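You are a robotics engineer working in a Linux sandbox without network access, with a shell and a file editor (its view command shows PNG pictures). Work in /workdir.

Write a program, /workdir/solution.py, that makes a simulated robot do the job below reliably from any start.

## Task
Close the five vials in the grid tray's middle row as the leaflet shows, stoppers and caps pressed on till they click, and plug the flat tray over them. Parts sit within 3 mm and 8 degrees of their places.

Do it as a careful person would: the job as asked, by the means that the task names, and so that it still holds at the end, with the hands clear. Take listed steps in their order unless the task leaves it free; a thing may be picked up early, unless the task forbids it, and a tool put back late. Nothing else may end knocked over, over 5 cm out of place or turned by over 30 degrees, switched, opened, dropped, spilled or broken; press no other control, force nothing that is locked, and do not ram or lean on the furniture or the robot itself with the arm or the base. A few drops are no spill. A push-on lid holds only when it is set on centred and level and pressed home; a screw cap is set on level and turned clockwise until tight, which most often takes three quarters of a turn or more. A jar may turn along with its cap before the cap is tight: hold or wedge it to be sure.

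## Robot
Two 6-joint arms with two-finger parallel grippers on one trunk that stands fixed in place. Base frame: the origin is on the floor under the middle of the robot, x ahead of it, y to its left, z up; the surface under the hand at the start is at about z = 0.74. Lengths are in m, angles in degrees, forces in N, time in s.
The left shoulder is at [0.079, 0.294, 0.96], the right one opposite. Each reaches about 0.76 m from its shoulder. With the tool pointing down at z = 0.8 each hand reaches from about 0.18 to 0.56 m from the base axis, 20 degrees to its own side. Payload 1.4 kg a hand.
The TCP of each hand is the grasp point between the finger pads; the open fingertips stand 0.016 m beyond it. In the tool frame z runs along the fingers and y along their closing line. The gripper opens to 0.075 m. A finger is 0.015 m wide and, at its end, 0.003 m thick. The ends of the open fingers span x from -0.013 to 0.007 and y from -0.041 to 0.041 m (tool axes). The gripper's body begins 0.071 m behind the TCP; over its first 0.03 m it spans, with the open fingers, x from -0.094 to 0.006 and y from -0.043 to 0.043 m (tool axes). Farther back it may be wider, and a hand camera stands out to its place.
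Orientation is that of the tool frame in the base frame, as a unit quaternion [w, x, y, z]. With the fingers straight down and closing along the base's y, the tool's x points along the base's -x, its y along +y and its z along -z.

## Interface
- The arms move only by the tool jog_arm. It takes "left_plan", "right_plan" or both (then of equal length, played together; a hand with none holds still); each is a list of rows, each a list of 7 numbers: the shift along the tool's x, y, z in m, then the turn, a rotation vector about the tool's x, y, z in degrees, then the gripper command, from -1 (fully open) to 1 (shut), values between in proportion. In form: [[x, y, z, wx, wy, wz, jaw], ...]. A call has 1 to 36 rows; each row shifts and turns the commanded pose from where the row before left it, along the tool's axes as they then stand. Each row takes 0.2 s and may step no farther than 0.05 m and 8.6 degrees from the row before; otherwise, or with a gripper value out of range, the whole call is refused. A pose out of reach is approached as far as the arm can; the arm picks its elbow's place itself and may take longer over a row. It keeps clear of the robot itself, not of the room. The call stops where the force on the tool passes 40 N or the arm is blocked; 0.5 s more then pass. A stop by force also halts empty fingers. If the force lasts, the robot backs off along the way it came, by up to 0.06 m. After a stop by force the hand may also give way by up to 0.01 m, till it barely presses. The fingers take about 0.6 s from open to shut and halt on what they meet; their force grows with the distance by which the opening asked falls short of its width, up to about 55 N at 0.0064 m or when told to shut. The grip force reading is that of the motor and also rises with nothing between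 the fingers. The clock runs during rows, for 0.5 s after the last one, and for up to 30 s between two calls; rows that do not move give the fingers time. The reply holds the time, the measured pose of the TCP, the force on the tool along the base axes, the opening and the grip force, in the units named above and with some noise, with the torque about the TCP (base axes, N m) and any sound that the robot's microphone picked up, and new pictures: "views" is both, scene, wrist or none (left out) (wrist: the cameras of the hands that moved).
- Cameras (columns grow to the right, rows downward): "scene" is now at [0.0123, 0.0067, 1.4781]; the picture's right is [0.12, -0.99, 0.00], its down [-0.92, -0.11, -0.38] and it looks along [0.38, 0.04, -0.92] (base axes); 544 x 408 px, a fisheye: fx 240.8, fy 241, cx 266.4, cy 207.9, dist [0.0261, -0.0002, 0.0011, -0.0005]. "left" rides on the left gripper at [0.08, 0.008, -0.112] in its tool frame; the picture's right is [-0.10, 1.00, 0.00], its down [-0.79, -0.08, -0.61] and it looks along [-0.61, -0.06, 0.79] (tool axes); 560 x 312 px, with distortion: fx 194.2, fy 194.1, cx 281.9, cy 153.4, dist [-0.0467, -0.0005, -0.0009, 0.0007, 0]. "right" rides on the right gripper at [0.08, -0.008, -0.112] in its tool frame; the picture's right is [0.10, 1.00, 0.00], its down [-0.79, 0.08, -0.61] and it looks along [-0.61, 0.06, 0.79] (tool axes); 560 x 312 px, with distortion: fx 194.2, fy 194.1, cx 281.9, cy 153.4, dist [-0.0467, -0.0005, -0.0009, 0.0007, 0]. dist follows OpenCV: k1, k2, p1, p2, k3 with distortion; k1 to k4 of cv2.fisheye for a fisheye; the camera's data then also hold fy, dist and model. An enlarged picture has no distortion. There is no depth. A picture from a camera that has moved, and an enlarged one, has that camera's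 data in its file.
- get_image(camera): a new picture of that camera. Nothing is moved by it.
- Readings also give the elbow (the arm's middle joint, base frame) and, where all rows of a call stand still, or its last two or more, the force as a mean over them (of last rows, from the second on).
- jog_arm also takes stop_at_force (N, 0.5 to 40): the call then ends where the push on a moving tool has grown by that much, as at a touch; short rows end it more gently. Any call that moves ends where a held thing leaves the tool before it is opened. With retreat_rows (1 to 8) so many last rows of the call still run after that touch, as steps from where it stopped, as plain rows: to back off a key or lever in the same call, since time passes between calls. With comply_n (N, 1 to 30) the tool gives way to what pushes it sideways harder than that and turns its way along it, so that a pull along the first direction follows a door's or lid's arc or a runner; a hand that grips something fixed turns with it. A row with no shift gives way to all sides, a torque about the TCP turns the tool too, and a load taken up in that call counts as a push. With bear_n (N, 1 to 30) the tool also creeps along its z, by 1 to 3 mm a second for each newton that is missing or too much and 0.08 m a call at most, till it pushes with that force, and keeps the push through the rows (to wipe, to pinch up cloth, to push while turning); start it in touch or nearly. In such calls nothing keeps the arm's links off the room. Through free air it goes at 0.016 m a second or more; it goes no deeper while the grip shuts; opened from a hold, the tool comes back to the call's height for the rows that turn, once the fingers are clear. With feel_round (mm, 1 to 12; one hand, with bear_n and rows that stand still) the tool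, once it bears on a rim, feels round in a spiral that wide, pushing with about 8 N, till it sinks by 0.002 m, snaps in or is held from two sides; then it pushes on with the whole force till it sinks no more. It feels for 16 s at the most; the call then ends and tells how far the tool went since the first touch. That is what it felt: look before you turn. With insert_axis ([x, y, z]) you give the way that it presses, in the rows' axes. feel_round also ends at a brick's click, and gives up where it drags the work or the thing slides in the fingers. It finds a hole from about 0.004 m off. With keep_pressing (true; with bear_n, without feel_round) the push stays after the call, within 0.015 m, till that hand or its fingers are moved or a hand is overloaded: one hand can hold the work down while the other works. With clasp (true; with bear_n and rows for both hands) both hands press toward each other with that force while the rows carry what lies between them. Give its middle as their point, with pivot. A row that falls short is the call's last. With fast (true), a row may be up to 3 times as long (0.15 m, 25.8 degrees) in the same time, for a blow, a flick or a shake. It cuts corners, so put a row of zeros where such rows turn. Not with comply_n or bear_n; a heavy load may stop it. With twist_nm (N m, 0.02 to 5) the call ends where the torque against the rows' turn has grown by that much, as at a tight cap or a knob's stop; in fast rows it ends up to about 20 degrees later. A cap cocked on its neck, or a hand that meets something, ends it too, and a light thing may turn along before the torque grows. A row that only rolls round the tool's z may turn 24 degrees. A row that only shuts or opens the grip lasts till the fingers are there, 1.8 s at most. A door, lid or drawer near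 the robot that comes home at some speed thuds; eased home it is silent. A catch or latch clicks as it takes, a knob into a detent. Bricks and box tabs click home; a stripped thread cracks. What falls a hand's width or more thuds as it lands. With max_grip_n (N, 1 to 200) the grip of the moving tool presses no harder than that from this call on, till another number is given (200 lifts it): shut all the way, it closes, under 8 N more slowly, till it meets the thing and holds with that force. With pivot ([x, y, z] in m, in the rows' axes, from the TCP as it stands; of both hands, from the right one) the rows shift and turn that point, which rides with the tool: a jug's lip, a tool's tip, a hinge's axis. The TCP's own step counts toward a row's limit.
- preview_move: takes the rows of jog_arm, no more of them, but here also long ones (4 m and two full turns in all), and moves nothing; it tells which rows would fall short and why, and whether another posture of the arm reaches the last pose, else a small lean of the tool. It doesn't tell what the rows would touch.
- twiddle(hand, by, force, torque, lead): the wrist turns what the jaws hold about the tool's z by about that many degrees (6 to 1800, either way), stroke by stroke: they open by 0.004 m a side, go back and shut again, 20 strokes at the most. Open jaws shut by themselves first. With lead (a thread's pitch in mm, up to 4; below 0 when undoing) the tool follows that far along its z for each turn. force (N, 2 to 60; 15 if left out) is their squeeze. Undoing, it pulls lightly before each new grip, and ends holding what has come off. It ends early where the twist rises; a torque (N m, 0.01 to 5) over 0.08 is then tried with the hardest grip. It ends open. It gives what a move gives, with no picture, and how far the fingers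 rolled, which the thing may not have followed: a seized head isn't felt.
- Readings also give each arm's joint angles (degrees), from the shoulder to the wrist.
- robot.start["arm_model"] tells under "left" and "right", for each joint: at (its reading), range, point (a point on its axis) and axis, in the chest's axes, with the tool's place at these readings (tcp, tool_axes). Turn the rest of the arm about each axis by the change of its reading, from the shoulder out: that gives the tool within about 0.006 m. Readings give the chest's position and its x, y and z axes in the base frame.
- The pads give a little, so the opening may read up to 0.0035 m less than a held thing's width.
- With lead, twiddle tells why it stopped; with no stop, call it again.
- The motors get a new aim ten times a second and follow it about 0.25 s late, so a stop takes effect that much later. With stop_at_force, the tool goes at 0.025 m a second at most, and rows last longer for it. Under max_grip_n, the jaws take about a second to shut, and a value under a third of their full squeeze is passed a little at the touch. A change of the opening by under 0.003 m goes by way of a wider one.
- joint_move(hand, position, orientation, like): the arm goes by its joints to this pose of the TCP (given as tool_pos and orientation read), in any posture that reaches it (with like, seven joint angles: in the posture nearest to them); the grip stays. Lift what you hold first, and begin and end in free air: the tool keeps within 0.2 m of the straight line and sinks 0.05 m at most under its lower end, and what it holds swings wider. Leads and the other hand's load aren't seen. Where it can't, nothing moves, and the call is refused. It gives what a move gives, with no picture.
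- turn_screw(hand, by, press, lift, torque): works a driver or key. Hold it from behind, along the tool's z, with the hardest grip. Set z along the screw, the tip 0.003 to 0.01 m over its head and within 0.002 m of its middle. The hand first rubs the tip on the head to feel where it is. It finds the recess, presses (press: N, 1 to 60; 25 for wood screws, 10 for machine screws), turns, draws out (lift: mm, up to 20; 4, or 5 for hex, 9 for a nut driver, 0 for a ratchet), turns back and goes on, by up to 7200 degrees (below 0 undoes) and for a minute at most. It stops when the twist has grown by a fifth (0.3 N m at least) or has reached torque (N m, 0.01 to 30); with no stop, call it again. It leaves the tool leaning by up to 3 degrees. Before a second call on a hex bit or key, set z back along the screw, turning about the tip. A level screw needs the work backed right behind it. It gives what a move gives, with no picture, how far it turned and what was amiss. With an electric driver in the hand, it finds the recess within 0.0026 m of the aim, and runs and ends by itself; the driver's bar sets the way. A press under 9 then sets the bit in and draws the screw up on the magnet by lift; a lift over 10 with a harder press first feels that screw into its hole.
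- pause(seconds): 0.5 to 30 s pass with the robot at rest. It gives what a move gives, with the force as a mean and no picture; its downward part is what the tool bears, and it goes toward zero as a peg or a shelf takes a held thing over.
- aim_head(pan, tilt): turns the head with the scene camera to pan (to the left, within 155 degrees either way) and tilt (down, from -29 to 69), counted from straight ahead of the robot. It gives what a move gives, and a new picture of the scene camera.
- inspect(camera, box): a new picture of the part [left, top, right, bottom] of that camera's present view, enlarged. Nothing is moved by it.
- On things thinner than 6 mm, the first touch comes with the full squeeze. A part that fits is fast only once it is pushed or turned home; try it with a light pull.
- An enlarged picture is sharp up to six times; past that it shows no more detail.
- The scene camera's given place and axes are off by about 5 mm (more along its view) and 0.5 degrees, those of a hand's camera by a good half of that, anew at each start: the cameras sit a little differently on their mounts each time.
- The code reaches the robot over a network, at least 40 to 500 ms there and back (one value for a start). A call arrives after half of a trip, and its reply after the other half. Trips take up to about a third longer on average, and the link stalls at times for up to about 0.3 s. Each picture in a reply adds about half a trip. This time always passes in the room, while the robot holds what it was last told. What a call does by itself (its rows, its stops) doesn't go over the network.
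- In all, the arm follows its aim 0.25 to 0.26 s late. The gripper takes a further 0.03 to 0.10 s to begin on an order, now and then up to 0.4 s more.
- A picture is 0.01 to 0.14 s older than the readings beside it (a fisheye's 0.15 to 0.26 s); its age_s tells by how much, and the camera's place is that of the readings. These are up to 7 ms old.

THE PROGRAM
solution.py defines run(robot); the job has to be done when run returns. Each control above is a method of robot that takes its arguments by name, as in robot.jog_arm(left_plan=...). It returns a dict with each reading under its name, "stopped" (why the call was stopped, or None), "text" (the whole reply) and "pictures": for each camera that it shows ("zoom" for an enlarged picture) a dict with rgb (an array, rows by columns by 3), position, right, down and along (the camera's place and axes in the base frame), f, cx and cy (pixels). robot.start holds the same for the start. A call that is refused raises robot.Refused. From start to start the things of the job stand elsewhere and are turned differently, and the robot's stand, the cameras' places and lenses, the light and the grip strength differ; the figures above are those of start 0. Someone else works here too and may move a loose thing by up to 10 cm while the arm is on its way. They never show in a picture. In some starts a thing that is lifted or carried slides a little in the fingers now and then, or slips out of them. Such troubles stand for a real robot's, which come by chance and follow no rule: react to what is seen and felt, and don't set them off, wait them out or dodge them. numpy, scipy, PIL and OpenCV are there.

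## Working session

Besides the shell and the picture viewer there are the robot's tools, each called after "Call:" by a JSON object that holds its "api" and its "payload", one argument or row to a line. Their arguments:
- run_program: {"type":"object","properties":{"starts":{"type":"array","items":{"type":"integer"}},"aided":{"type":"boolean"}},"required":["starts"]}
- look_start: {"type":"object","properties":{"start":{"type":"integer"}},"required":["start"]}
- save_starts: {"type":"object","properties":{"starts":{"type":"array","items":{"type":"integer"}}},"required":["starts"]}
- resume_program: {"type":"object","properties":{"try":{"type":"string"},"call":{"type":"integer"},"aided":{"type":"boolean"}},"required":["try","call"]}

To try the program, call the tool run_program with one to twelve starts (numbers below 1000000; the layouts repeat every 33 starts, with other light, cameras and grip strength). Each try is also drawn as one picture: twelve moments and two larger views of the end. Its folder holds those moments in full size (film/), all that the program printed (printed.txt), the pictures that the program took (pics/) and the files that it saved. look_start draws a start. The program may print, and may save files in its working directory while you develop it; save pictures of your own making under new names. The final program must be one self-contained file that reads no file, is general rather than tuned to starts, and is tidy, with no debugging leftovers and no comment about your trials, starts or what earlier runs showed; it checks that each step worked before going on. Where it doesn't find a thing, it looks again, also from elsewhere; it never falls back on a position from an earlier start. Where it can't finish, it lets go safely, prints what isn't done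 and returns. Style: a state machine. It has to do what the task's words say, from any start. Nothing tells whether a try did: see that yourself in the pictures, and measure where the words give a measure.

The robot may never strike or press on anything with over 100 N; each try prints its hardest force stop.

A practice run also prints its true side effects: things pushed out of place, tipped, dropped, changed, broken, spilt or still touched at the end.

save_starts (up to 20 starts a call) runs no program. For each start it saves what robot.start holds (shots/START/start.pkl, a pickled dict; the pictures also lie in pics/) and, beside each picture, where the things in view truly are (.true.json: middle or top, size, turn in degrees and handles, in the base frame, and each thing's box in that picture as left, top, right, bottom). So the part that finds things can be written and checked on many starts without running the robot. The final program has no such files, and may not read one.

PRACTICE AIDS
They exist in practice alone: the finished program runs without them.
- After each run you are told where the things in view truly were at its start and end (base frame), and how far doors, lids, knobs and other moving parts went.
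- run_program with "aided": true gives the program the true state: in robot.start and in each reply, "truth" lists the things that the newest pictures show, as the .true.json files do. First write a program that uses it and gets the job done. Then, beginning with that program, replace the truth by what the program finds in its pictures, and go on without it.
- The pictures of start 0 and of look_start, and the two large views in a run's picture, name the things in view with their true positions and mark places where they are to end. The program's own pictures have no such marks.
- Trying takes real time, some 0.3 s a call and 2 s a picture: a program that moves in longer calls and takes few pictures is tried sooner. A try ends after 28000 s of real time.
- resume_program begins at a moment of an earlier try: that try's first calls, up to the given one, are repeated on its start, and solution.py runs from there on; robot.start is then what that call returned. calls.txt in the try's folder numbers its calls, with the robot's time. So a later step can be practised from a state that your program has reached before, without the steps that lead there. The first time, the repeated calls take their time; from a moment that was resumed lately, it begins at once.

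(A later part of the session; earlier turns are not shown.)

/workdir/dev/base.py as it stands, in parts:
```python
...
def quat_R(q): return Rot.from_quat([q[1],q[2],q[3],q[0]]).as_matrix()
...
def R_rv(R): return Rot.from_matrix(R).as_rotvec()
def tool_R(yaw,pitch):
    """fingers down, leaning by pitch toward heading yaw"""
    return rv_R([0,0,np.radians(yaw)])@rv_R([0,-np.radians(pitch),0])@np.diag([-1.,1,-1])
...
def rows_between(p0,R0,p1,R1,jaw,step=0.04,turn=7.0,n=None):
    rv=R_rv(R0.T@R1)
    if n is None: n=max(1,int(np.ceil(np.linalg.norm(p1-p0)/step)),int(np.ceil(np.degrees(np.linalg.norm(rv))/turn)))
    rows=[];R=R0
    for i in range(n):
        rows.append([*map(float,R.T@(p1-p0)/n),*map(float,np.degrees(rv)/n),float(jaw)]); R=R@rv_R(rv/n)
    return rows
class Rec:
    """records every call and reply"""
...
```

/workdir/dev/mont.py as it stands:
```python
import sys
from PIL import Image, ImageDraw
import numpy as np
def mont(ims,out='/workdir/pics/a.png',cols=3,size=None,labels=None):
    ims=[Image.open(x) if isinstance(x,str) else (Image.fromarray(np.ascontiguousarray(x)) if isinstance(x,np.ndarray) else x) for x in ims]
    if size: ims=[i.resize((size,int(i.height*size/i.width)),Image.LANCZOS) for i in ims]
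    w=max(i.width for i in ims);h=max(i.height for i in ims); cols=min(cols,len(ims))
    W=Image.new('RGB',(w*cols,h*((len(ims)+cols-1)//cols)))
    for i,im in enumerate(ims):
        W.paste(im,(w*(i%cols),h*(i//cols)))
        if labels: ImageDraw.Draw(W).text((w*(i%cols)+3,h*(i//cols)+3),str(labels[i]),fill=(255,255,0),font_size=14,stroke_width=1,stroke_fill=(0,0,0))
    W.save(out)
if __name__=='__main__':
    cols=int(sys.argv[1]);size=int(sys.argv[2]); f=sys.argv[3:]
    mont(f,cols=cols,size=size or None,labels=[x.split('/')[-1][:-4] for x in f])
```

Call:
{"api": "run_program", "payload": {
  "starts": [0,1,2,3,4,5,7,8,9,10,14,16],
  "aided": true
}}

```text
start 0: the program ran to its end; ended at 8 s after 9 calls; force stops 0; side effects: none; picture: runs/005_start0/film.png
truly, at the start (base frame, m): long white grid tray middle [0.512, -0.025, 0.754], turned -92.0 degrees; powder vial middle [0.706, 0.33, 0.764], turned 165.0 degrees; powder vial middle [0.412, 0.044, 0.764], turned -95.0 degrees; powder vial middle [0.386, 0.253, 0.764], turned -173.0 degrees; powder vial middle [0.324, 0.004, 0.764], turned -20.0 degrees; powder vial middle [0.268, 0.114, 0.764], turned -79.0 degrees; flat white cover tray middle [0.611, -0.365, 0.774], turned 180.0 degrees; long grey stopper middle [0.409, -0.005, 0.746], turned -143.0 degrees; blue vial cap middle [0.427, -0.218, 0.747], turned 166.0 degrees; long grey stopper middle [0.692, 0.267, 0.746], turned 32.0 degrees; blue vial cap middle [0.444, 0.161, 0.747], turned -4.0 degrees; long grey stopper middle [0.428, 0.284, 0.746], turned 117.0 degrees; blue vial cap middle [0.376, -0.26, 0.747], turned 17.0 degrees; long grey stopper middle [0.553, 0.189, 0.746], turned -125.0 degrees; blue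 vial cap middle [0.381, -0.072, 0.747], turned -97.0 degrees; long grey stopper middle [0.332, 0.126, 0.746], turned -82.0 degrees
truly, at the end (base frame, m): long white grid tray middle [0.512, -0.025, 0.754], turned -92.0 degrees; powder vial middle [0.706, 0.33, 0.764], turned 165.0 degrees; powder vial middle [0.412, 0.044, 0.764], turned -95.0 degrees; powder vial middle [0.386, 0.253, 0.764], turned -173.0 degrees; powder vial middle [0.324, 0.004, 0.764], turned -20.0 degrees; powder vial middle [0.268, 0.114, 0.764], turned -79.0 degrees; flat white cover tray middle [0.611, -0.365, 0.774], turned 180.0 degrees; long grey stopper middle [0.409, -0.005, 0.746], turned -143.0 degrees; blue vial cap middle [0.427, -0.218, 0.747], turned 166.0 degrees; long grey stopper middle [0.692, 0.267, 0.746], turned 32.0 degrees; blue vial cap middle [0.444, 0.161, 0.747], turned -4.0 degrees; long grey stopper middle [0.428, 0.284, 0.746], turned 117.0 degrees; blue vial cap middle [0.376, -0.26, 0.747], turned 17.0 degrees; long grey stopper middle [0.553, 0.189, 0.746], turned -125.0 degrees; blue vial cap middle [0.381, -0.072, 0.747], turned -97.0 degrees; long grey stopper middle [0.332, 0.126, 0.746], turned -82.0 degrees

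start 1: the program ran to its end; ended at 6 s after 9 calls; force stops 0; side effects: none; picture: runs/005_start1/film.png
truly, at the start (base frame, m): long white grid tray middle [0.569, -0.024, 0.754], turned -90.0 degrees; powder vial middle [0.621, 0.235, 0.764], turned -11.0 degrees; powder vial middle [0.395, 0.147, 0.764], turned -109.0 degrees; powder vial middle [0.654, 0.302, 0.764], turned 175.0 degrees; powder vial middle [0.421, -0.058, 0.764], turned 81.0 degrees; powder vial middle [0.438, 0.307, 0.764], turned 167.0 degrees; flat white cover tray middle [0.637, -0.34, 0.767], turned -166.0 degrees; long grey stopper middle [0.458, 0.005, 0.746], turned 61.0 degrees; blue vial cap middle [0.45, -0.128, 0.747], turned 97.0 degrees; long grey stopper middle [0.47, 0.182, 0.746], turned -37.0 degrees; blue vial cap middle [0.707, -0.219, 0.747], turned 100.0 degrees; long grey stopper middle [0.369, 0.013, 0.746], turned 157.0 degrees; blue vial cap middle [0.443, 0.056, 0.747], turned -70.0 degrees; long grey stopper middle [0.475, -0.065, 0.746], turned -121.0 degrees; blue vial cap middle [0.439, -0.176, 0.747], turned -164.0 degrees; long grey stopper middle [0.577, 0.166, 0.746], turned -154.0 degrees
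truly, at the end (base frame, m): long white grid tray middle [0.569, -0.024, 0.754], turned -90.0 degrees; powder vial middle [0.621, 0.235, 0.764], turned -11.0 degrees; powder vial middle [0.395, 0.147, 0.764], turned -109.0 degrees; powder vial middle [0.654, 0.302, 0.764], turned 175.0 degrees; powder vial middle [0.421, -0.058, 0.764], turned 81.0 degrees; powder vial middle [0.438, 0.307, 0.764], turned 167.0 degrees; flat white cover tray middle [0.637, -0.34, 0.767], turned -166.0 degrees; long grey stopper middle [0.458, 0.005, 0.746], turned 61.0 degrees; blue vial cap middle [0.45, -0.128, 0.747], turned 97.0 degrees; long grey stopper middle [0.47, 0.182, 0.746], turned -37.0 degrees; blue vial cap middle [0.707, -0.219, 0.747], turned 100.0 degrees; long grey stopper middle [0.369, 0.013, 0.746], turned 157.0 degrees; blue vial cap middle [0.443, 0.056, 0.747], turned -70.0 degrees; long grey stopper middle [0.475, -0.065, 0.746], turned -121.0 degrees; blue vial cap middle [0.439, -0.176, 0.747], turned -164.0 degrees; long grey stopper middle [0.577, 0.166, 0.746], turned -154.0 degrees

start 2: the program ran to its end; ended at 8 s after 9 calls; force stops 0; side effects: none; picture: runs/005_start2/film.png
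truly, at the start (base frame, m): long white grid tray middle [0.618, 0.019, 0.754], turned 90.0 degrees; powder vial middle [0.518, 0.204, 0.764], turned -33.0 degrees; powder vial middle [0.493, 0.085, 0.764], turned -110.0 degrees; powder vial middle [0.498, -0.019, 0.764], turned -65.0 degrees; powder vial middle [0.442, 0.208, 0.764], turned -113.0 degrees; powder vial middle [0.452, 0.132, 0.764], turned 18.0 degrees; flat white cover tray middle [0.64, -0.275, 0.779], turned 0.0 degrees; long grey stopper middle [0.435, 0.296, 0.746], turned -118.0 degrees; blue vial cap middle [0.518, 0.15, 0.747], turned -21.0 degrees; long grey stopper middle [0.367, 0.097, 0.746], turned -47.0 degrees; blue vial cap middle [0.668, -0.359, 0.747], turned -131.0 degrees; long grey stopper middle [0.395, 0.205, 0.746], turned -175.0 degrees; blue vial cap middle [0.492, -0.085, 0.747], turned 2.0 degrees; long grey stopper middle [0.571, 0.203, 0.746], turned -89.0 degrees; blue vial cap middle [0.464, -0.307, 0.747], turned -141.0 degrees; long grey stopper middle [0.432, 0.056, 0.746], turned 134.0 degrees
truly, at the end (base frame, m): long white grid tray middle [0.618, 0.019, 0.754], turned 90.0 degrees; powder vial middle [0.518, 0.204, 0.764], turned -33.0 degrees; powder vial middle [0.493, 0.085, 0.764], turned -110.0 degrees; powder vial middle [0.498, -0.019, 0.764], turned -65.0 degrees; powder vial middle [0.442, 0.208, 0.764], turned -113.0 degrees; powder vial middle [0.452, 0.132, 0.764], turned 18.0 degrees; flat white cover tray middle [0.64, -0.275, 0.779], turned 0.0 degrees; blue vial cap middle [0.518, 0.15, 0.747], turned -21.0 degrees; long grey stopper middle [0.367, 0.097, 0.746], turned -47.0 degrees; blue vial cap middle [0.668, -0.359, 0.747],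 turned -131.0 degrees; long grey stopper middle [0.395, 0.205, 0.746], turned -175.0 degrees; blue vial cap middle [0.492, -0.085, 0.747], turned 2.0 degrees; blue vial cap middle [0.464, -0.307, 0.747], turned -141.0 degrees; long grey stopper middle [0.432, 0.056, 0.746], turned 134.0 degrees; blue vial cap middle [0.53, -0.173, 0.747], turned -104.0 degrees; agar dish middle [0.475, -0.545, 0.746], turned 90.0 degrees

start 3: the program ran to its end; ended at 8 s after 9 calls; force stops 0; side effects: none; picture: runs/005_start3/film.png
truly, at the start (base frame, m): long white grid tray middle [0.596, 0.073, 0.754], turned -89.0 degrees; powder vial middle [0.459, 0.278, 0.764], turned 170.0 degrees; powder vial middle [0.382, 0.282, 0.764], turned 166.0 degrees; powder vial middle [0.357, 0.362, 0.764], turned -101.0 degrees; powder vial middle [0.395, 0.219, 0.764], turned -22.0 degrees; powder vial middle [0.416, 0.164, 0.764], turned -98.0 degrees; flat white cover tray middle [0.655, -0.204, 0.779], turned -130.0 degrees; long grey stopper middle [0.511, 0.354, 0.746], turned -132.0 degrees; blue vial cap middle [0.372, -0.166, 0.747], turned 119.0 degrees; long grey stopper middle [0.655, 0.264, 0.746], turned 69.0 degrees; blue vial cap middle [0.419, -0.079, 0.747], turned -61.0 degrees; long grey stopper middle [0.458, 0.03, 0.746], turned -51.0 degrees; blue vial cap middle [0.387, 0.099, 0.747], turned -133.0 degrees; long grey stopper middle [0.502, 0.205, 0.746], turned -3.0 degrees; blue vial cap middle [0.36, -0.035, 0.747], turned -59.0 degrees; long grey stopper middle [0.541, 0.277, 0.746], turned 154.0 degrees
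truly, at the end (base frame, m): long white grid tray middle [0.596, 0.073, 0.754], turned -89.0 degrees; powder vial middle [0.459, 0.278, 0.764], turned 170.0 degrees; powder vial middle [0.382, 0.282, 0.764], turned 166.0 degrees; powder vial middle [0.357, 0.362, 0.764], turned -101.0 degrees; powder vial middle [0.395, 0.219, 0.764], turned -22.0 degrees; powder vial middle [0.416, 0.164, 0.764], turned -98.0 degrees; flat white cover tray middle [0.655, -0.204, 0.779], turned -130.0 degrees; long grey stopper middle [0.511, 0.354, 0.746], turned -132.0 degrees; blue vial cap middle [0.372, -0.166, 0.747], turned 119.0 degrees; long grey stopper middle [0.655, 0.264, 0.746], turned 69.0 degrees; blue vial cap middle [0.419, -0.079, 0.747], turned -61.0 degrees; long grey stopper middle [0.458, 0.03, 0.746], turned -51.0 degrees; blue vial cap middle [0.387, 0.099, 0.747], turned -133.0 degrees; long grey stopper middle [0.502, 0.205, 0.746], turned -3.0 degrees; blue vial cap middle [0.36, -0.035, 0.747], turned -59.0 degrees; long grey stopper middle [0.541, 0.277, 0.746], turned 154.0 degrees

start 4: the program ran to its end; ended at 7 s after 9 calls; force stops 0; side effects: none; picture: runs/005_start4/film.png
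truly, at the start (base frame, m): long white grid tray middle [0.531, 0.056, 0.754], turned 94.0 degrees; powder vial middle [0.418, 0.342, 0.764], turned -56.0 degrees; powder vial middle [0.297, 0.387, 0.764], turned -107.0 degrees; powder vial middle [0.379, 0.258, 0.764], turned -41.0 degrees; powder vial middle [0.561, 0.39, 0.764], turned 99.0 degrees; powder vial middle [0.321, 0.254, 0.764], turned 176.0 degrees; flat white cover tray middle [0.52, -0.264, 0.774], turned -2.0 degrees; long grey stopper middle [0.464, 0.247, 0.746], turned -80.0 degrees; blue vial cap middle [0.392, -0.022, 0.747], turned 38.0 degrees; long grey stopper middle [0.421, 0.124, 0.746], turned 166.0 degrees; blue vial cap middle [0.329, 0.128, 0.747], turned 20.0 degrees; long grey stopper middle [0.426, 0.26, 0.746], turned -5.0 degrees; blue vial cap middle [0.311, -0.014, 0.747], turned -36.0 degrees; long grey stopper middle [0.428, -0.069, 0.746], turned 173.0 degrees; blue vial cap middle [0.343, 0.061, 0.747], turned -57.0 degrees; long grey stopper middle [0.535, 0.332, 0.746], turned 172.0 degrees
truly, at the end (base frame, m): long white grid tray middle [0.531, 0.056, 0.754], turned 94.0 degrees; powder vial middle [0.418, 0.342, 0.764], turned -56.0 degrees; powder vial middle [0.297, 0.387, 0.764], turned -107.0 degrees; powder vial middle [0.379, 0.258, 0.764], turned -41.0 degrees; powder vial middle [0.561, 0.39, 0.764], turned 99.0 degrees; powder vial middle [0.321, 0.254, 0.764], turned 176.0 degrees; flat white cover tray middle [0.52, -0.264, 0.774], turned -2.0 degrees; long grey stopper middle [0.464, 0.247, 0.746], turned -80.0 degrees; blue vial cap middle [0.392, -0.022, 0.747], turned 38.0 degrees; long grey stopper middle [0.421, 0.124, 0.746], turned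 166.0 degrees; blue vial cap middle [0.329, 0.128, 0.747], turned 20.0 degrees; long grey stopper middle [0.426, 0.26, 0.746], turned -5.0 degrees; blue vial cap middle [0.311, -0.014, 0.747], turned -36.0 degrees; long grey stopper middle [0.428, -0.069, 0.746], turned 173.0 degrees; blue vial cap middle [0.343, 0.061, 0.747], turned -57.0 degrees; blue vial cap middle [0.361, -0.077, 0.747], turned 93.0 degrees

start 5: the program ran to its end; ended at 6 s after 9 calls; force stops 0; side effects: none; picture: runs/005_start5/film.png
truly, at the start (base frame, m): long white grid tray middle [0.478, 0.063, 0.754], turned -91.0 degrees; powder vial middle [0.293, 0.208, 0.764], turned -134.0 degrees; powder vial middle [0.252, 0.338, 0.764], turned -179.0 degrees; powder vial middle [0.285, 0.05, 0.764], turned -20.0 degrees; powder vial middle [0.357, 0.131, 0.764], turned -52.0 degrees; powder vial middle [0.363, 0.071, 0.764], turned -102.0 degrees; flat white cover tray middle [0.49, -0.225, 0.779], turned 0.0 degrees; long grey stopper middle [0.466, 0.233, 0.746], turned -77.0 degrees; blue vial cap middle [0.3, -0.1, 0.747], turned 117.0 degrees; long grey stopper middle [0.512, 0.263, 0.746], turned -75.0 degrees; blue vial cap middle [0.244, -0.289, 0.747], turned 95.0 degrees; long grey stopper middle [0.242, 0.223, 0.746], turned 114.0 degrees; blue vial cap middle [0.252, 0.121, 0.747], turned 128.0 degrees; long grey stopper middle [0.428, 0.231, 0.746], turned -179.0 degrees; blue vial cap middle [0.281, -0.003, 0.747], turned -154.0 degrees; long grey stopper middle [0.359, 0.317, 0.746], turned -73.0 degrees
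truly, at the end (base frame, m): long white grid tray middle [0.478, 0.063, 0.754], turned -91.0 degrees; powder vial middle [0.293, 0.208, 0.764], turned -134.0 degrees; powder vial middle [0.252, 0.338, 0.764], turned -179.0 degrees; powder vial middle [0.285, 0.05, 0.764], turned -20.0 degrees; powder vial middle [0.357, 0.131, 0.764], turned -52.0 degrees; powder vial middle [0.363, 0.071, 0.764], turned -102.0 degrees; flat white cover tray middle [0.49, -0.225, 0.779], turned 0.0 degrees; long grey stopper middle [0.466, 0.233, 0.746], turned -77.0 degrees; blue vial cap middle [0.3, -0.1, 0.747], turned 117.0 degrees; long grey stopper middle [0.512, 0.263, 0.746], turned -75.0 degrees; blue vial cap middle [0.244, -0.289, 0.747], turned 95.0 degrees; long grey stopper middle [0.242, 0.223, 0.746], turned 114.0 degrees; blue vial cap middle [0.252, 0.121, 0.747], turned 128.0 degrees; long grey stopper middle [0.428, 0.231, 0.746], turned -179.0 degrees; blue vial cap middle [0.281, -0.003, 0.747], turned -154.0 degrees; long grey stopper middle [0.359, 0.317, 0.746], turned -73.0 degrees

start 7: the program ran to its end; ended at 7 s after 9 calls; force stops 0; side effects: none; picture: runs/005_start7/film.png
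truly, at the start (base frame, m): long white grid tray middle [0.534, 0.081, 0.754], turned -93.0 degrees; powder vial middle [0.405, -0.026, 0.764], turned -21.0 degrees; powder vial middle [0.334, 0.331, 0.764], turned 2.0 degrees; powder vial middle [0.352, 0.193, 0.764], turned -71.0 degrees; powder vial middle [0.366, 0.259, 0.764], turned -57.0 degrees; powder vial middle [0.43, 0.2, 0.764], turned -47.0 degrees; flat white cover tray middle [0.55, -0.261, 0.774], turned -178.0 degrees; long grey stopper middle [0.298, 0.236, 0.746], turned -125.0 degrees; blue vial cap middle [0.311, -0.037, 0.747], turned -39.0 degrees; long grey stopper middle [0.372, 0.374, 0.746], turned 9.0 degrees; blue vial cap middle [0.279, 0.039, 0.747], turned 114.0 degrees; long grey stopper middle [0.442, 0.3, 0.746], turned -108.0 degrees; blue vial cap middle [0.303, -0.134, 0.747], turned 72.0 degrees; long grey stopper middle [0.29, 0.323, 0.746], turned -158.0 degrees; blue vial cap middle [0.295, 0.171, 0.747], turned 139.0 degrees; long grey stopper middle [0.585, 0.36, 0.746], turned -132.0 degrees
truly, at the end (base frame, m): long white grid tray middle [0.534, 0.081, 0.754], turned -93.0 degrees; powder vial middle [0.405, -0.026, 0.764], turned -21.0 degrees; powder vial middle [0.334, 0.331, 0.764], turned 2.0 degrees; powder vial middle [0.352, 0.193, 0.764], turned -71.0 degrees; powder vial middle [0.366, 0.259, 0.764], turned -57.0 degrees; powder vial middle [0.43, 0.2, 0.764], turned -47.0 degrees; flat white cover tray middle [0.55, -0.261, 0.774], turned -178.0 degrees; long grey stopper middle [0.298, 0.236, 0.746], turned -125.0 degrees; blue vial cap middle [0.311, -0.037, 0.747], turned -39.0 degrees; long grey stopper middle [0.372, 0.374, 0.746], turned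 9.0 degrees; blue vial cap middle [0.279, 0.039, 0.747], turned 114.0 degrees; long grey stopper middle [0.442, 0.3, 0.746], turned -108.0 degrees; blue vial cap middle [0.303, -0.134, 0.747], turned 72.0 degrees; long grey stopper middle [0.29, 0.323, 0.746], turned -158.0 degrees; blue vial cap middle [0.295, 0.171, 0.747], turned 139.0 degrees; blue vial cap middle [0.366, -0.122, 0.747], turned -158.0 degrees

start 8: the program ran to its end; ended at 6 s after 9 calls; force stops 0; side effects: none; picture: runs/005_start8/film.png
truly, at the start (base frame, m): long white grid tray middle [0.607, 0.071, 0.754], turned -90.0 degrees; powder vial middle [0.524, 0.388, 0.764], turned 69.0 degrees; powder vial middle [0.35, 0.247, 0.764], turned 56.0 degrees; powder vial middle [0.539, 0.248, 0.764], turned -124.0 degrees; powder vial middle [0.419, 0.302, 0.764], turned 27.0 degrees; powder vial middle [0.34, 0.11, 0.764], turned -13.0 degrees; flat white cover tray middle [0.677, -0.104, 0.774], turned 2.0 degrees; long grey stopper middle [0.644, 0.378, 0.746], turned 2.0 degrees; blue vial cap middle [0.403, 0.002, 0.747], turned 53.0 degrees; long grey stopper middle [0.511, 0.13, 0.746], turned 36.0 degrees; blue vial cap middle [0.481, -0.029, 0.747], turned -159.0 degrees; long grey stopper middle [0.447, 0.216, 0.746], turned 148.0 degrees; blue vial cap middle [0.448, -0.236, 0.747], turned -129.0 degrees; long grey stopper middle [0.55, 0.323, 0.746], turned -21.0 degrees; blue vial cap middle [0.425, -0.098, 0.747], turned 146.0 degrees; long grey stopper middle [0.495, 0.206, 0.746], turned -83.0 degrees
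truly, at the end (base frame, m): long white grid tray middle [0.607, 0.071, 0.754], turned -90.0 degrees; powder vial middle [0.524, 0.388, 0.764], turned 69.0 degrees; powder vial middle [0.35, 0.247, 0.764], turned 56.0 degrees; powder vial middle [0.539, 0.248, 0.764], turned -124.0 degrees; powder vial middle [0.419, 0.302, 0.764], turned 27.0 degrees; powder vial middle [0.34, 0.11, 0.764], turned -13.0 degrees; flat white cover tray middle [0.677, -0.104, 0.774], turned 2.0 degrees; blue vial cap middle [0.403, 0.002, 0.747], turned 53.0 degrees; long grey stopper middle [0.511, 0.13, 0.746], turned 36.0 degrees; blue vial cap middle [0.481, -0.029, 0.747], turned -159.0 degrees; long grey stopper middle [0.447, 0.216, 0.746], turned 148.0 degrees; blue vial cap middle [0.448, -0.236, 0.747], turned -129.0 degrees; blue vial cap middle [0.425, -0.098, 0.747], turned 146.0 degrees; long grey stopper middle [0.495, 0.206, 0.746], turned -83.0 degrees; blue vial cap middle [0.458, 0.046, 0.747], turned -74.0 degrees; agar dish middle [0.425, -0.445, 0.746], turned 90.0 degrees

start 9: the program ran to its end; ended at 6 s after 9 calls; force stops 0; side effects: none; picture: runs/005_start9/film.png
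truly, at the start (base frame, m): long white grid tray middle [0.514, -0.08, 0.754], turned 101.0 degrees; powder vial middle [0.449, 0.241, 0.764], turned 29.0 degrees; powder vial middle [0.595, 0.191, 0.764], turned 101.0 degrees; powder vial middle [0.356, 0.048, 0.764], turned -42.0 degrees; powder vial middle [0.473, 0.158, 0.764], turned 20.0 degrees; powder vial middle [0.348, -0.006, 0.764], turned -130.0 degrees; flat white cover tray middle [0.48, -0.452, 0.781], turned 10.0 degrees; blue vial cap middle [0.319, 0.223, 0.747], turned 2.0 degrees; long grey stopper middle [0.352, 0.143, 0.746], turned 36.0 degrees; blue vial cap middle [0.377, -0.147, 0.747], turned 94.0 degrees; blue vial cap middle [0.304, -0.236, 0.747], turned 60.0 degrees; long grey stopper middle [0.356, -0.075, 0.746], turned 29.0 degrees; blue vial cap middle [0.285, -0.065, 0.747], turned 2.0 degrees; long grey stopper middle [0.287, 0.022, 0.746], turned 58.0 degrees; blue vial cap middle [0.272, -0.116, 0.747], turned -129.0 degrees; agar dish middle [0.375, -0.525, 0.746], turned 90.0 degrees
truly, at the end (base frame, m): long white grid tray middle [0.514, -0.08, 0.754], turned 101.0 degrees; powder vial middle [0.449, 0.241, 0.764], turned 29.0 degrees; powder vial middle [0.595, 0.191, 0.764], turned 101.0 degrees; powder vial middle [0.356, 0.048, 0.764], turned -42.0 degrees; powder vial middle [0.473, 0.158, 0.764], turned 20.0 degrees; powder vial middle [0.348, -0.006, 0.764], turned -130.0 degrees; flat white cover tray middle [0.48, -0.452, 0.781], turned 10.0 degrees; blue vial cap middle [0.319, 0.223, 0.747], turned 2.0 degrees; long grey stopper middle [0.352, 0.143, 0.746], turned 36.0 degrees; blue vial cap middle [0.377, -0.147, 0.747], turned 94.0 degrees;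 blue vial cap middle [0.304, -0.236, 0.747], turned 60.0 degrees; long grey stopper middle [0.356, -0.075, 0.746], turned 29.0 degrees; blue vial cap middle [0.285, -0.065, 0.747], turned 2.0 degrees; long grey stopper middle [0.287, 0.022, 0.746], turned 58.0 degrees; blue vial cap middle [0.272, -0.116, 0.747], turned -129.0 degrees; agar dish middle [0.375, -0.525, 0.746], turned 90.0 degrees

start 10: the program ran to its end; ended at 6 s after 9 calls; force stops 0; side effects: none; picture: runs/005_start10/film.png
truly, at the start (base frame, m): long white grid tray middle [0.64, -0.067, 0.754], turned -86.0 degrees; powder vial middle [0.654, 0.267, 0.764], turned 101.0 degrees; powder vial middle [0.663, 0.141, 0.764], turned 0.0 degrees; powder vial middle [0.437, -0.034, 0.764], turned 47.0 degrees; powder vial middle [0.413, 0.172, 0.764], turned 160.0 degrees; powder vial middle [0.456, -0.121, 0.764], turned -117.0 degrees; flat white cover tray middle [0.562, -0.35, 0.78], turned -14.0 degrees; long grey stopper middle [0.559, 0.211, 0.746], turned -129.0 degrees; blue vial cap middle [0.487, -0.218, 0.747], turned 77.0 degrees; long grey stopper middle [0.443, 0.049, 0.746], turned -146.0 degrees; blue vial cap middle [0.422, -0.457, 0.747], turned 67.0 degrees; long grey stopper middle [0.53, -0.175, 0.746], turned 90.0 degrees; blue vial cap middle [0.567, -0.248, 0.747], turned 72.0 degrees; long grey stopper middle [0.471, 0.14, 0.746], turned 165.0 degrees; blue vial cap middle [0.526, 0.011, 0.747], turned -84.0 degrees; long grey stopper middle [0.514, 0.054, 0.746], turned -158.0 degrees
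truly, at the end (base frame, m): long white grid tray middle [0.64, -0.067, 0.754], turned -86.0 degrees; powder vial middle [0.654, 0.267, 0.764], turned 101.0 degrees; powder vial middle [0.663, 0.141, 0.764], turned 0.0 degrees; powder vial middle [0.437, -0.034, 0.764], turned 47.0 degrees; powder vial middle [0.413, 0.172, 0.764], turned 160.0 degrees; powder vial middle [0.456, -0.121, 0.764], turned -117.0 degrees; flat white cover tray middle [0.562, -0.35, 0.78], turned -14.0 degrees; blue vial cap middle [0.487, -0.218, 0.747], turned 77.0 degrees; long grey stopper middle [0.443, 0.049, 0.746], turned -146.0 degrees; blue vial cap middle [0.422, -0.457, 0.747], turned 67.0 degrees; long grey stopper middle [0.53, -0.175, 0.746], turned 90.0 degrees; blue vial cap middle [0.567, -0.248, 0.747], turned 72.0 degrees; long grey stopper middle [0.471, 0.14, 0.746], turned 165.0 degrees; blue vial cap middle [0.526, 0.011, 0.747], turned -84.0 degrees; long grey stopper middle [0.514, 0.054, 0.746], turned -158.0 degrees; blue vial cap middle [0.507, -0.04, 0.747], turned -49.0 degrees

start 14: the program ran to its end; ended at 8 s after 9 calls; force stops 0; side effects: none; picture: runs/005_start14/film.png
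truly, at the start (base frame, m): long white grid tray middle [0.593, -0.019, 0.754], turned -90.0 degrees; powder vial middle [0.43, 0.316, 0.764], turned 0.0 degrees; powder vial middle [0.583, 0.166, 0.764], turned 123.0 degrees; powder vial middle [0.342, 0.111, 0.764], turned 12.0 degrees; powder vial middle [0.436, 0.258, 0.764], turned 170.0 degrees; powder vial middle [0.373, -0.036, 0.764], turned 126.0 degrees; flat white cover tray middle [0.499, -0.271, 0.779], turned 5.0 degrees; long grey stopper middle [0.401, 0.098, 0.746], turned -106.0 degrees; blue vial cap middle [0.446, -0.008, 0.747], turned 145.0 degrees; long grey stopper middle [0.468, -0.154, 0.746], turned 4.0 degrees; blue vial cap middle [0.322, 0.04, 0.747], turned 51.0 degrees; long grey stopper middle [0.497, 0.036, 0.746], turned 49.0 degrees; blue vial cap middle [0.613, -0.366, 0.747], turned -129.0 degrees; long grey stopper middle [0.529, 0.234, 0.746], turned 127.0 degrees; blue vial cap middle [0.662, -0.192, 0.747], turned -11.0 degrees; long grey stopper middle [0.436, -0.079, 0.746], turned 4.0 degrees
truly, at the end (base frame, m): long white grid tray middle [0.593, -0.019, 0.754], turned -90.0 degrees; powder vial middle [0.43, 0.316, 0.764], turned 0.0 degrees; powder vial middle [0.583, 0.166, 0.764], turned 123.0 degrees; powder vial middle [0.342, 0.111, 0.764], turned 12.0 degrees; powder vial middle [0.436, 0.258, 0.764], turned 170.0 degrees; powder vial middle [0.373, -0.036, 0.764], turned 126.0 degrees; flat white cover tray middle [0.499, -0.271, 0.779], turned 5.0 degrees; long grey stopper middle [0.401, 0.098, 0.746], turned -106.0 degrees; blue vial cap middle [0.446, -0.008, 0.747], turned 145.0 degrees; long grey stopper middle [0.468, -0.154, 0.746], turned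 4.0 degrees; blue vial cap middle [0.322, 0.04, 0.747], turned 51.0 degrees; long grey stopper middle [0.497, 0.036, 0.746], turned 49.0 degrees; blue vial cap middle [0.613, -0.366, 0.747], turned -129.0 degrees; blue vial cap middle [0.662, -0.192, 0.747], turned -11.0 degrees; long grey stopper middle [0.436, -0.079, 0.746], turned 4.0 degrees; blue vial cap middle [0.471, 0.089, 0.747], turned 51.0 degrees

start 16: the program ran to its end; ended at 6 s after 9 calls; force stops 0; side effects: none; picture: runs/005_start16/film.png
truly, at the start (base frame, m): long white grid tray middle [0.638, 0.008, 0.754], turned -84.0 degrees; powder vial middle [0.527, 0.244, 0.764], turned 41.0 degrees; powder vial middle [0.475, 0.182, 0.764], turned 165.0 degrees; powder vial middle [0.638, 0.183, 0.764], turned 146.0 degrees; powder vial middle [0.489, -0.03, 0.764], turned -87.0 degrees; powder vial middle [0.404, 0.225, 0.764], turned 26.0 degrees; flat white cover tray middle [0.685, -0.206, 0.767], turned 170.0 degrees; long grey stopper middle [0.465, 0.279, 0.746], turned -119.0 degrees; blue vial cap middle [0.527, 0.017, 0.747], turned 87.0 degrees; blue vial cap middle [0.417, -0.27, 0.747], turned 109.0 degrees; blue vial cap middle [0.394, -0.083, 0.747], turned -169.0 degrees; long grey stopper middle [0.435, -0.041, 0.746], turned 93.0 degrees; blue vial cap middle [0.473, 0.12, 0.747], turned -156.0 degrees; long grey stopper middle [0.429, -0.135, 0.746], turned -88.0 degrees; blue vial cap middle [0.387, 0.117, 0.747], turned 160.0 degrees
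truly, at the end (base frame, m): long white grid tray middle [0.638, 0.008, 0.754], turned -84.0 degrees; powder vial middle [0.527, 0.244, 0.764], turned 41.0 degrees; powder vial middle [0.475, 0.182, 0.764], turned 165.0 degrees; powder vial middle [0.638, 0.183, 0.764], turned 146.0 degrees; powder vial middle [0.489, -0.03, 0.764], turned -87.0 degrees; powder vial middle [0.404, 0.225, 0.764], turned 26.0 degrees; flat white cover tray middle [0.685, -0.206, 0.767], turned 170.0 degrees; blue vial cap middle [0.527, 0.017, 0.747], turned 87.0 degrees; blue vial cap middle [0.417, -0.27, 0.747], turned 109.0 degrees; blue vial cap middle [0.394, -0.083, 0.747], turned -169.0 degrees; long grey stopper middle [0.435, -0.041, 0.746], turned 93.0 degrees; blue vial cap middle [0.473, 0.12, 0.747], turned -156.0 degrees; long grey stopper middle [0.429, -0.135, 0.746], turned -88.0 degrees; blue vial cap middle [0.387, 0.117, 0.747], turned 160.0 degrees; agar dish middle [0.475, -0.545, 0.746], turned 90.0 degrees; agar dish middle [0.475, -0.475, 0.746], turned 90.0 degrees
```

```bash
cd /workdir; python3 - <<'EOF'
import sys,glob; sys.path.insert(0,'dev')
from mont import mont
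S=[0, 1, 2, 3, 4, 5, 7, 8, 9, 10, 14, 16]
mont([glob.glob(f'runs/005_start{s}/pics/009_zoom.png')[0] for s in S],cols=4,size=480,labels=S)
EOF
```

```text
(no output)
```

View /workdir/pics/a.png

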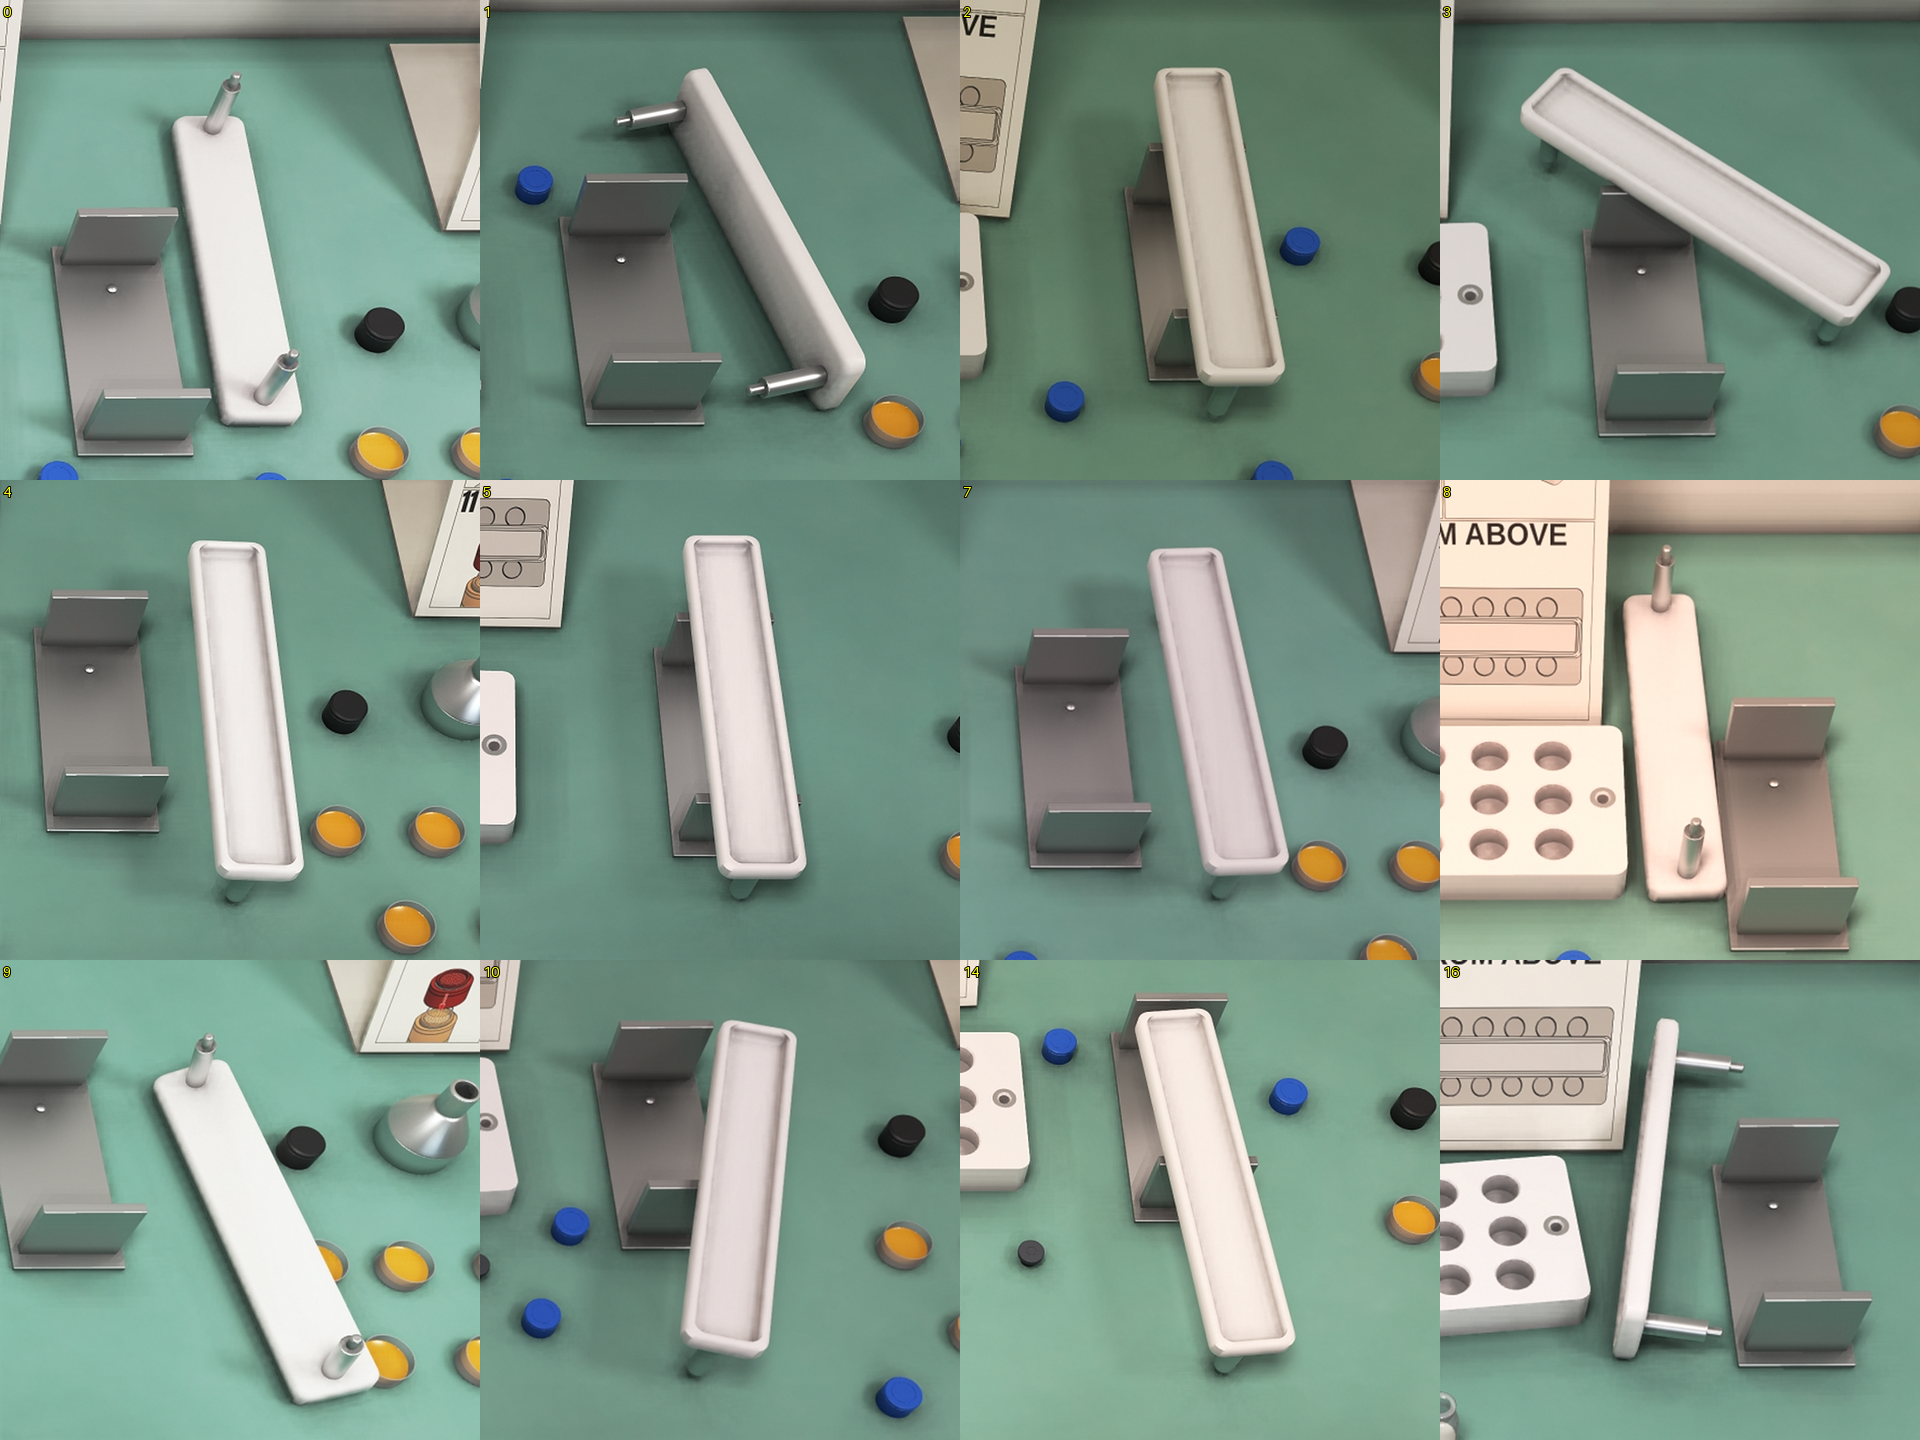

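```bash
cd /workdir; cat >> dev/base.py <<'EOF'
class Hand:
    def __init__(s,robot,h):
        s.r=robot;s.h=h;s.last=robot.start;s.jaw=-1 if robot.start[h+'_gripper_width']>0.07 else 1; s.sync()
    def pose(s,r=None):
        r=r or s.last; return np.array(r[s.h+'_tool_pos']),quat_R(r[s.h+'_orientation'])
    def sync(s): s.p,s.R=s.pose()
    def go(s,p,R=None,jaw=None,step=0.03,turn=6,hold=0,n=None,**k):
        p=np.array(p,float); R=s.R if R is None else R; s.jaw=s.jaw if jaw is None else jaw
        rows=rows_between(s.p,s.R,p,R,s.jaw,step,turn,n)+[[0,0,0,0,0,0,s.jaw]]*hold
        for i in range(0,len(rows),36):
            s.last=s.r.jog_arm(**{s.h+'_plan':rows[i:i+36]},**{'views':'none',**k})
        s.p,s.R=p,R; return s.last
    def show(s,tag=''):
        p,R=s.pose(); r=s.last
        print(tag,'t',r['t'],'cmd',np.round(s.p*1e3,1),'err',np.round((p-s.p)*1e3,1),np.round(np.degrees(R_rv(R@s.R.T)),1),'F',r[s.h+'_ft_force'],'w',r[s.h+'_gripper_width'],r['stopped'] or '')
EOF
cat > solution.py <<'EOF'
import sys; sys.path.insert(0,'/workdir/dev')
from base import *
def run(robot):
    robot=Rec(robot); L=Hand(robot,'left'); Rh=Hand(robot,'right')
    Rh.go([0.16,-0.55,1.02],tool_R(-65,0)); robot.aim_head(pan=0,tilt=66)
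    L.go([0.478,0.1,0.9],tool_R(0,0)); L.show()
    for i in range(3): L.go(L.p); L.show('still')
    L.go([0.478,0.1,0.83],views='wrist'); L.show('down')
    for ax in range(3):
        for sg in (1,-1):
            for i in range(5):
                L.go(L.p+np.eye(3)[ax]*0.001*sg,hold=1); L.show(f'ax{ax}')
    L.go([0.478,0.1,0.83],tool_R(0,30),jaw=0.4,views='wrist',hold=2); L.show('p30')
    robot.inspect(camera='left',box=[202,73,362,233])
    # look at the left hand with the right camera
    L.go([0.40,0.08,0.93],tool_R(0,0),jaw=0,views='wrist',hold=2)
    Rh.go([0.40,-0.14,0.97],tool_R(90,50),views='both',hold=2); Rh.show()
    robot.inspect(camera='right',box=[202,33,362,193])
    L.go([0.40,0.08,0.93],tool_R(-90,0),jaw=0,hold=2)
    robot.inspect(camera='right',box=[202,33,362,193])
    L.go([0.40,0.08,0.93],tool_R(70,0),jaw=0,hold=2)
    robot.inspect(camera='right',box=[202,33,362,193])
EOF
```

```text
(no output)
```

Call:
{"api": "run_program", "payload": {
  "starts": [5],
  "aided": true
}}

```text
start 5: the program ran to its end; ended at 64 s after 46 calls; force stops 0; side effects: none; picture: runs/006_start5/film.png
truly, at the start (base frame, m): long white grid tray middle [0.478, 0.063, 0.754], turned -91.0 degrees; powder vial middle [0.293, 0.208, 0.764], turned -134.0 degrees; powder vial middle [0.252, 0.338, 0.764], turned -179.0 degrees; powder vial middle [0.285, 0.05, 0.764], turned -20.0 degrees; powder vial middle [0.357, 0.131, 0.764], turned -52.0 degrees; powder vial middle [0.363, 0.071, 0.764], turned -102.0 degrees; flat white cover tray middle [0.49, -0.225, 0.779], turned 0.0 degrees; long grey stopper middle [0.466, 0.233, 0.746], turned -77.0 degrees; blue vial cap middle [0.3, -0.1, 0.747], turned 117.0 degrees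; long grey stopper middle [0.512, 0.263, 0.746], turned -75.0 degrees; blue vial cap middle [0.244, -0.289, 0.747], turned 95.0 degrees; long grey stopper middle [0.242, 0.223, 0.746], turned 114.0 degrees; blue vial cap middle [0.252, 0.121, 0.747], turned 128.0 degrees; long grey stopper middle [0.428, 0.231, 0.746], turned -179.0 degrees; blue vial cap middle [0.281, -0.003, 0.747], turned -154.0 degrees; long grey stopper middle [0.359, 0.317, 0.746], turned -73.0 degrees
truly, at the end (base frame, m): long white grid tray middle [0.478, 0.063, 0.754], turned -91.0 degrees; powder vial middle [0.293, 0.208, 0.764], turned -134.0 degrees; powder vial middle [0.252, 0.338, 0.764], turned -179.0 degrees; powder vial middle [0.285, 0.05, 0.764], turned -20.0 degrees; powder vial middle [0.357, 0.131, 0.764], turned -52.0 degrees; powder vial middle [0.363, 0.071, 0.764], turned -102.0 degrees; flat white cover tray middle [0.49, -0.225, 0.779], turned 0.0 degrees; long grey stopper middle [0.466, 0.233, 0.746], turned -77.0 degrees; blue vial cap middle [0.3, -0.1, 0.747], turned 117.0 degrees; long grey stopper middle [0.512, 0.263, 0.746], turned -75.0 degrees; blue vial cap middle [0.244, -0.289, 0.747], turned 95.0 degrees; long grey stopper middle [0.242, 0.223, 0.746], turned 114.0 degrees; blue vial cap middle [0.252, 0.121, 0.747], turned 128.0 degrees; long grey stopper middle [0.428, 0.231, 0.746], turned -179.0 degrees; blue vial cap middle [0.281, -0.003, 0.747], turned -154.0 degrees; long grey stopper middle [0.359, 0.317, 0.746], turned -73.0 degrees
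, -2.2, 0.4] w 0.075 
ax0 t 19.8 cmd [480. 100. 830.] err [-8.4  6.2  1.7] [ 0.2  0.1 -0.3] F [11.2, -3.7, -1.5] w 0.075 
ax0 t 20.8 cmd [479. 100. 830.] err [-8.6  7.1  0.9] [ 0.2  0.1 -0.3] F [10.9, -5.5, -0.2] w 0.075 
ax0 t 21.8 cmd [478. 100. 830.] err [-8.4  7.   0.9] [ 0.2  0.2 -0.3] F [11.6, -5.0, 0.0] w 0.075 
ax1 t 22.8 cmd [478. 101. 830.] err [-8.2  6.   0.9] [ 0.2  0.1 -0.3] F [10.4, -3.5, -0.9] w 0.075 
ax1 t 23.8 cmd [478. 102. 830.] err [-8.7  6.5  1.6] [ 0.2  0.1 -0.3] F [8.1, -4.4, -1.1] w 0.075 
ax1 t 24.9 cmd [478. 103. 830.] err [-8.3  6.2  1.3] [ 0.2  0.1 -0.2] F [10.2, -4.4, -0.1] w 0.075 
ax1 t 25.9 cmd [478. 104. 830.] err [-9.2  5.9  0.9] [ 0.2  0.1 -0.2] F [10.2, -4.7, -0.2] w 0.075 
ax1 t 26.9 cmd [478. 105. 830.] err [-8.8  5.6  1. ] [ 0.2  0.1 -0.1] F [6.4, -3.7, -1.3] w 0.075 
ax1 t 27.9 cmd [478. 104. 830.] err [-9.2  6.5  1.5] [ 0.2  0.1 -0.1] F [10.0, -5.2, -1.6] w 0.075 
ax1 t 28.9 cmd [478. 103. 830.] err [-9.3  6.5  1.8] [ 0.2  0.  -0.2] F [-1.7, 1.6, -1.5] w 0.075 
ax1 t 29.9 cmd [478. 102. 830.] err [-7.3  5.6  3.4] [ 0.  -0.3 -0.3] F [-6.8, 1.9, -1.1] w 0.075 
ax1 t 30.9 cmd [478. 101. 830.] err [-6.5  5.5  4.4] [-0.1 -0.7 -0.5] F [-8.9, 4.8, -0.5] w 0.075 
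ax1 t 31.9 cmd [478. 100. 830.] err [-5.2  6.2  5.7] [-0.2 -0.8 -0.5] F [-10.2, 4.8, 0.2] w 0.075 
ax2 t 32.9 cmd [478. 100. 831.] err [-5.2  6.2  4.7] [-0.2 -0.8 -0.5] F [-9.8, 4.3, -0.2] w 0.075 
ax2 t 34.0 cmd [478. 100. 832.] err [-5.9  5.5  4.2] [-0.1 -0.7 -0.5] F [-4.4, 1.7, -1.0] w 0.075 
ax2 t 35.0 cmd [478. 100. 833.] err [-5.5  5.5  4.6] [-0.1 -0.8 -0.5] F [-7.0, 3.3, 0.1] w 0.075 
ax2 t 36.0 cmd [478. 100. 834.] err [-5.7  6.   4. ] [-0.1 -0.7 -0.5] F [-7.2, 3.6, -0.7] w 0.075 
ax2 t 37.0 cmd [478. 100. 835.] err [-5.4  5.3  4.6] [-0.1 -0.7 -0.5] F [-9.0, 4.2, -0.7] w 0.075 
ax2 t 38.0 cmd [478. 100. 834.] err [-7.4  6.5  3.3] [ 0.1 -0.3 -0.5] F [5.0, -1.0, 0.4] w 0.075 
ax2 t 39.0 cmd [478. 100. 833.] err [-8.2  6.8  3.3] [ 0.1 -0.2 -0.5] F [5.0, -2.1, 0.6] w 0.075 
ax2 t 40.0 cmd [478. 100. 832.] err [-7.8  6.7  3.7] [ 0.1 -0.2 -0.5] F [4.2, -1.8, 0.6] w 0.075 
ax2 t 41.0 cmd [478. 100. 831.] err [-7.8  6.7  4.6] [ 0.1 -0.2 -0.5] F [4.1, -1.4, 1.2] w 0.075 
ax2 t 42.0 cmd [478. 100. 830.] err [-8.4  7.1  4.6] [ 0.1 -0.1 -0.5] F [-3.5, 1.8, -0.4] w 0.075 
p30 t 44.0 cmd [478. 100. 830.] err [-9.7  6.   1. ] [ 0.   0.6 -0.6] F [6.0, -2.8, -2.5] w 0.0222 
 t 52.7 cmd [ 400. -140.  970.] err [ 0.  -1.8 -3.5] [-0.7  0.1 -0.2] F [-6.4, 0.7, -1.9] w 0.0751
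```

```bash
cd /workdir; python3 dev/mont.py 3 0 $(ls runs/006_start5/pics/*.png | grep -v '00[02]_')
```

```text
(no output)
```

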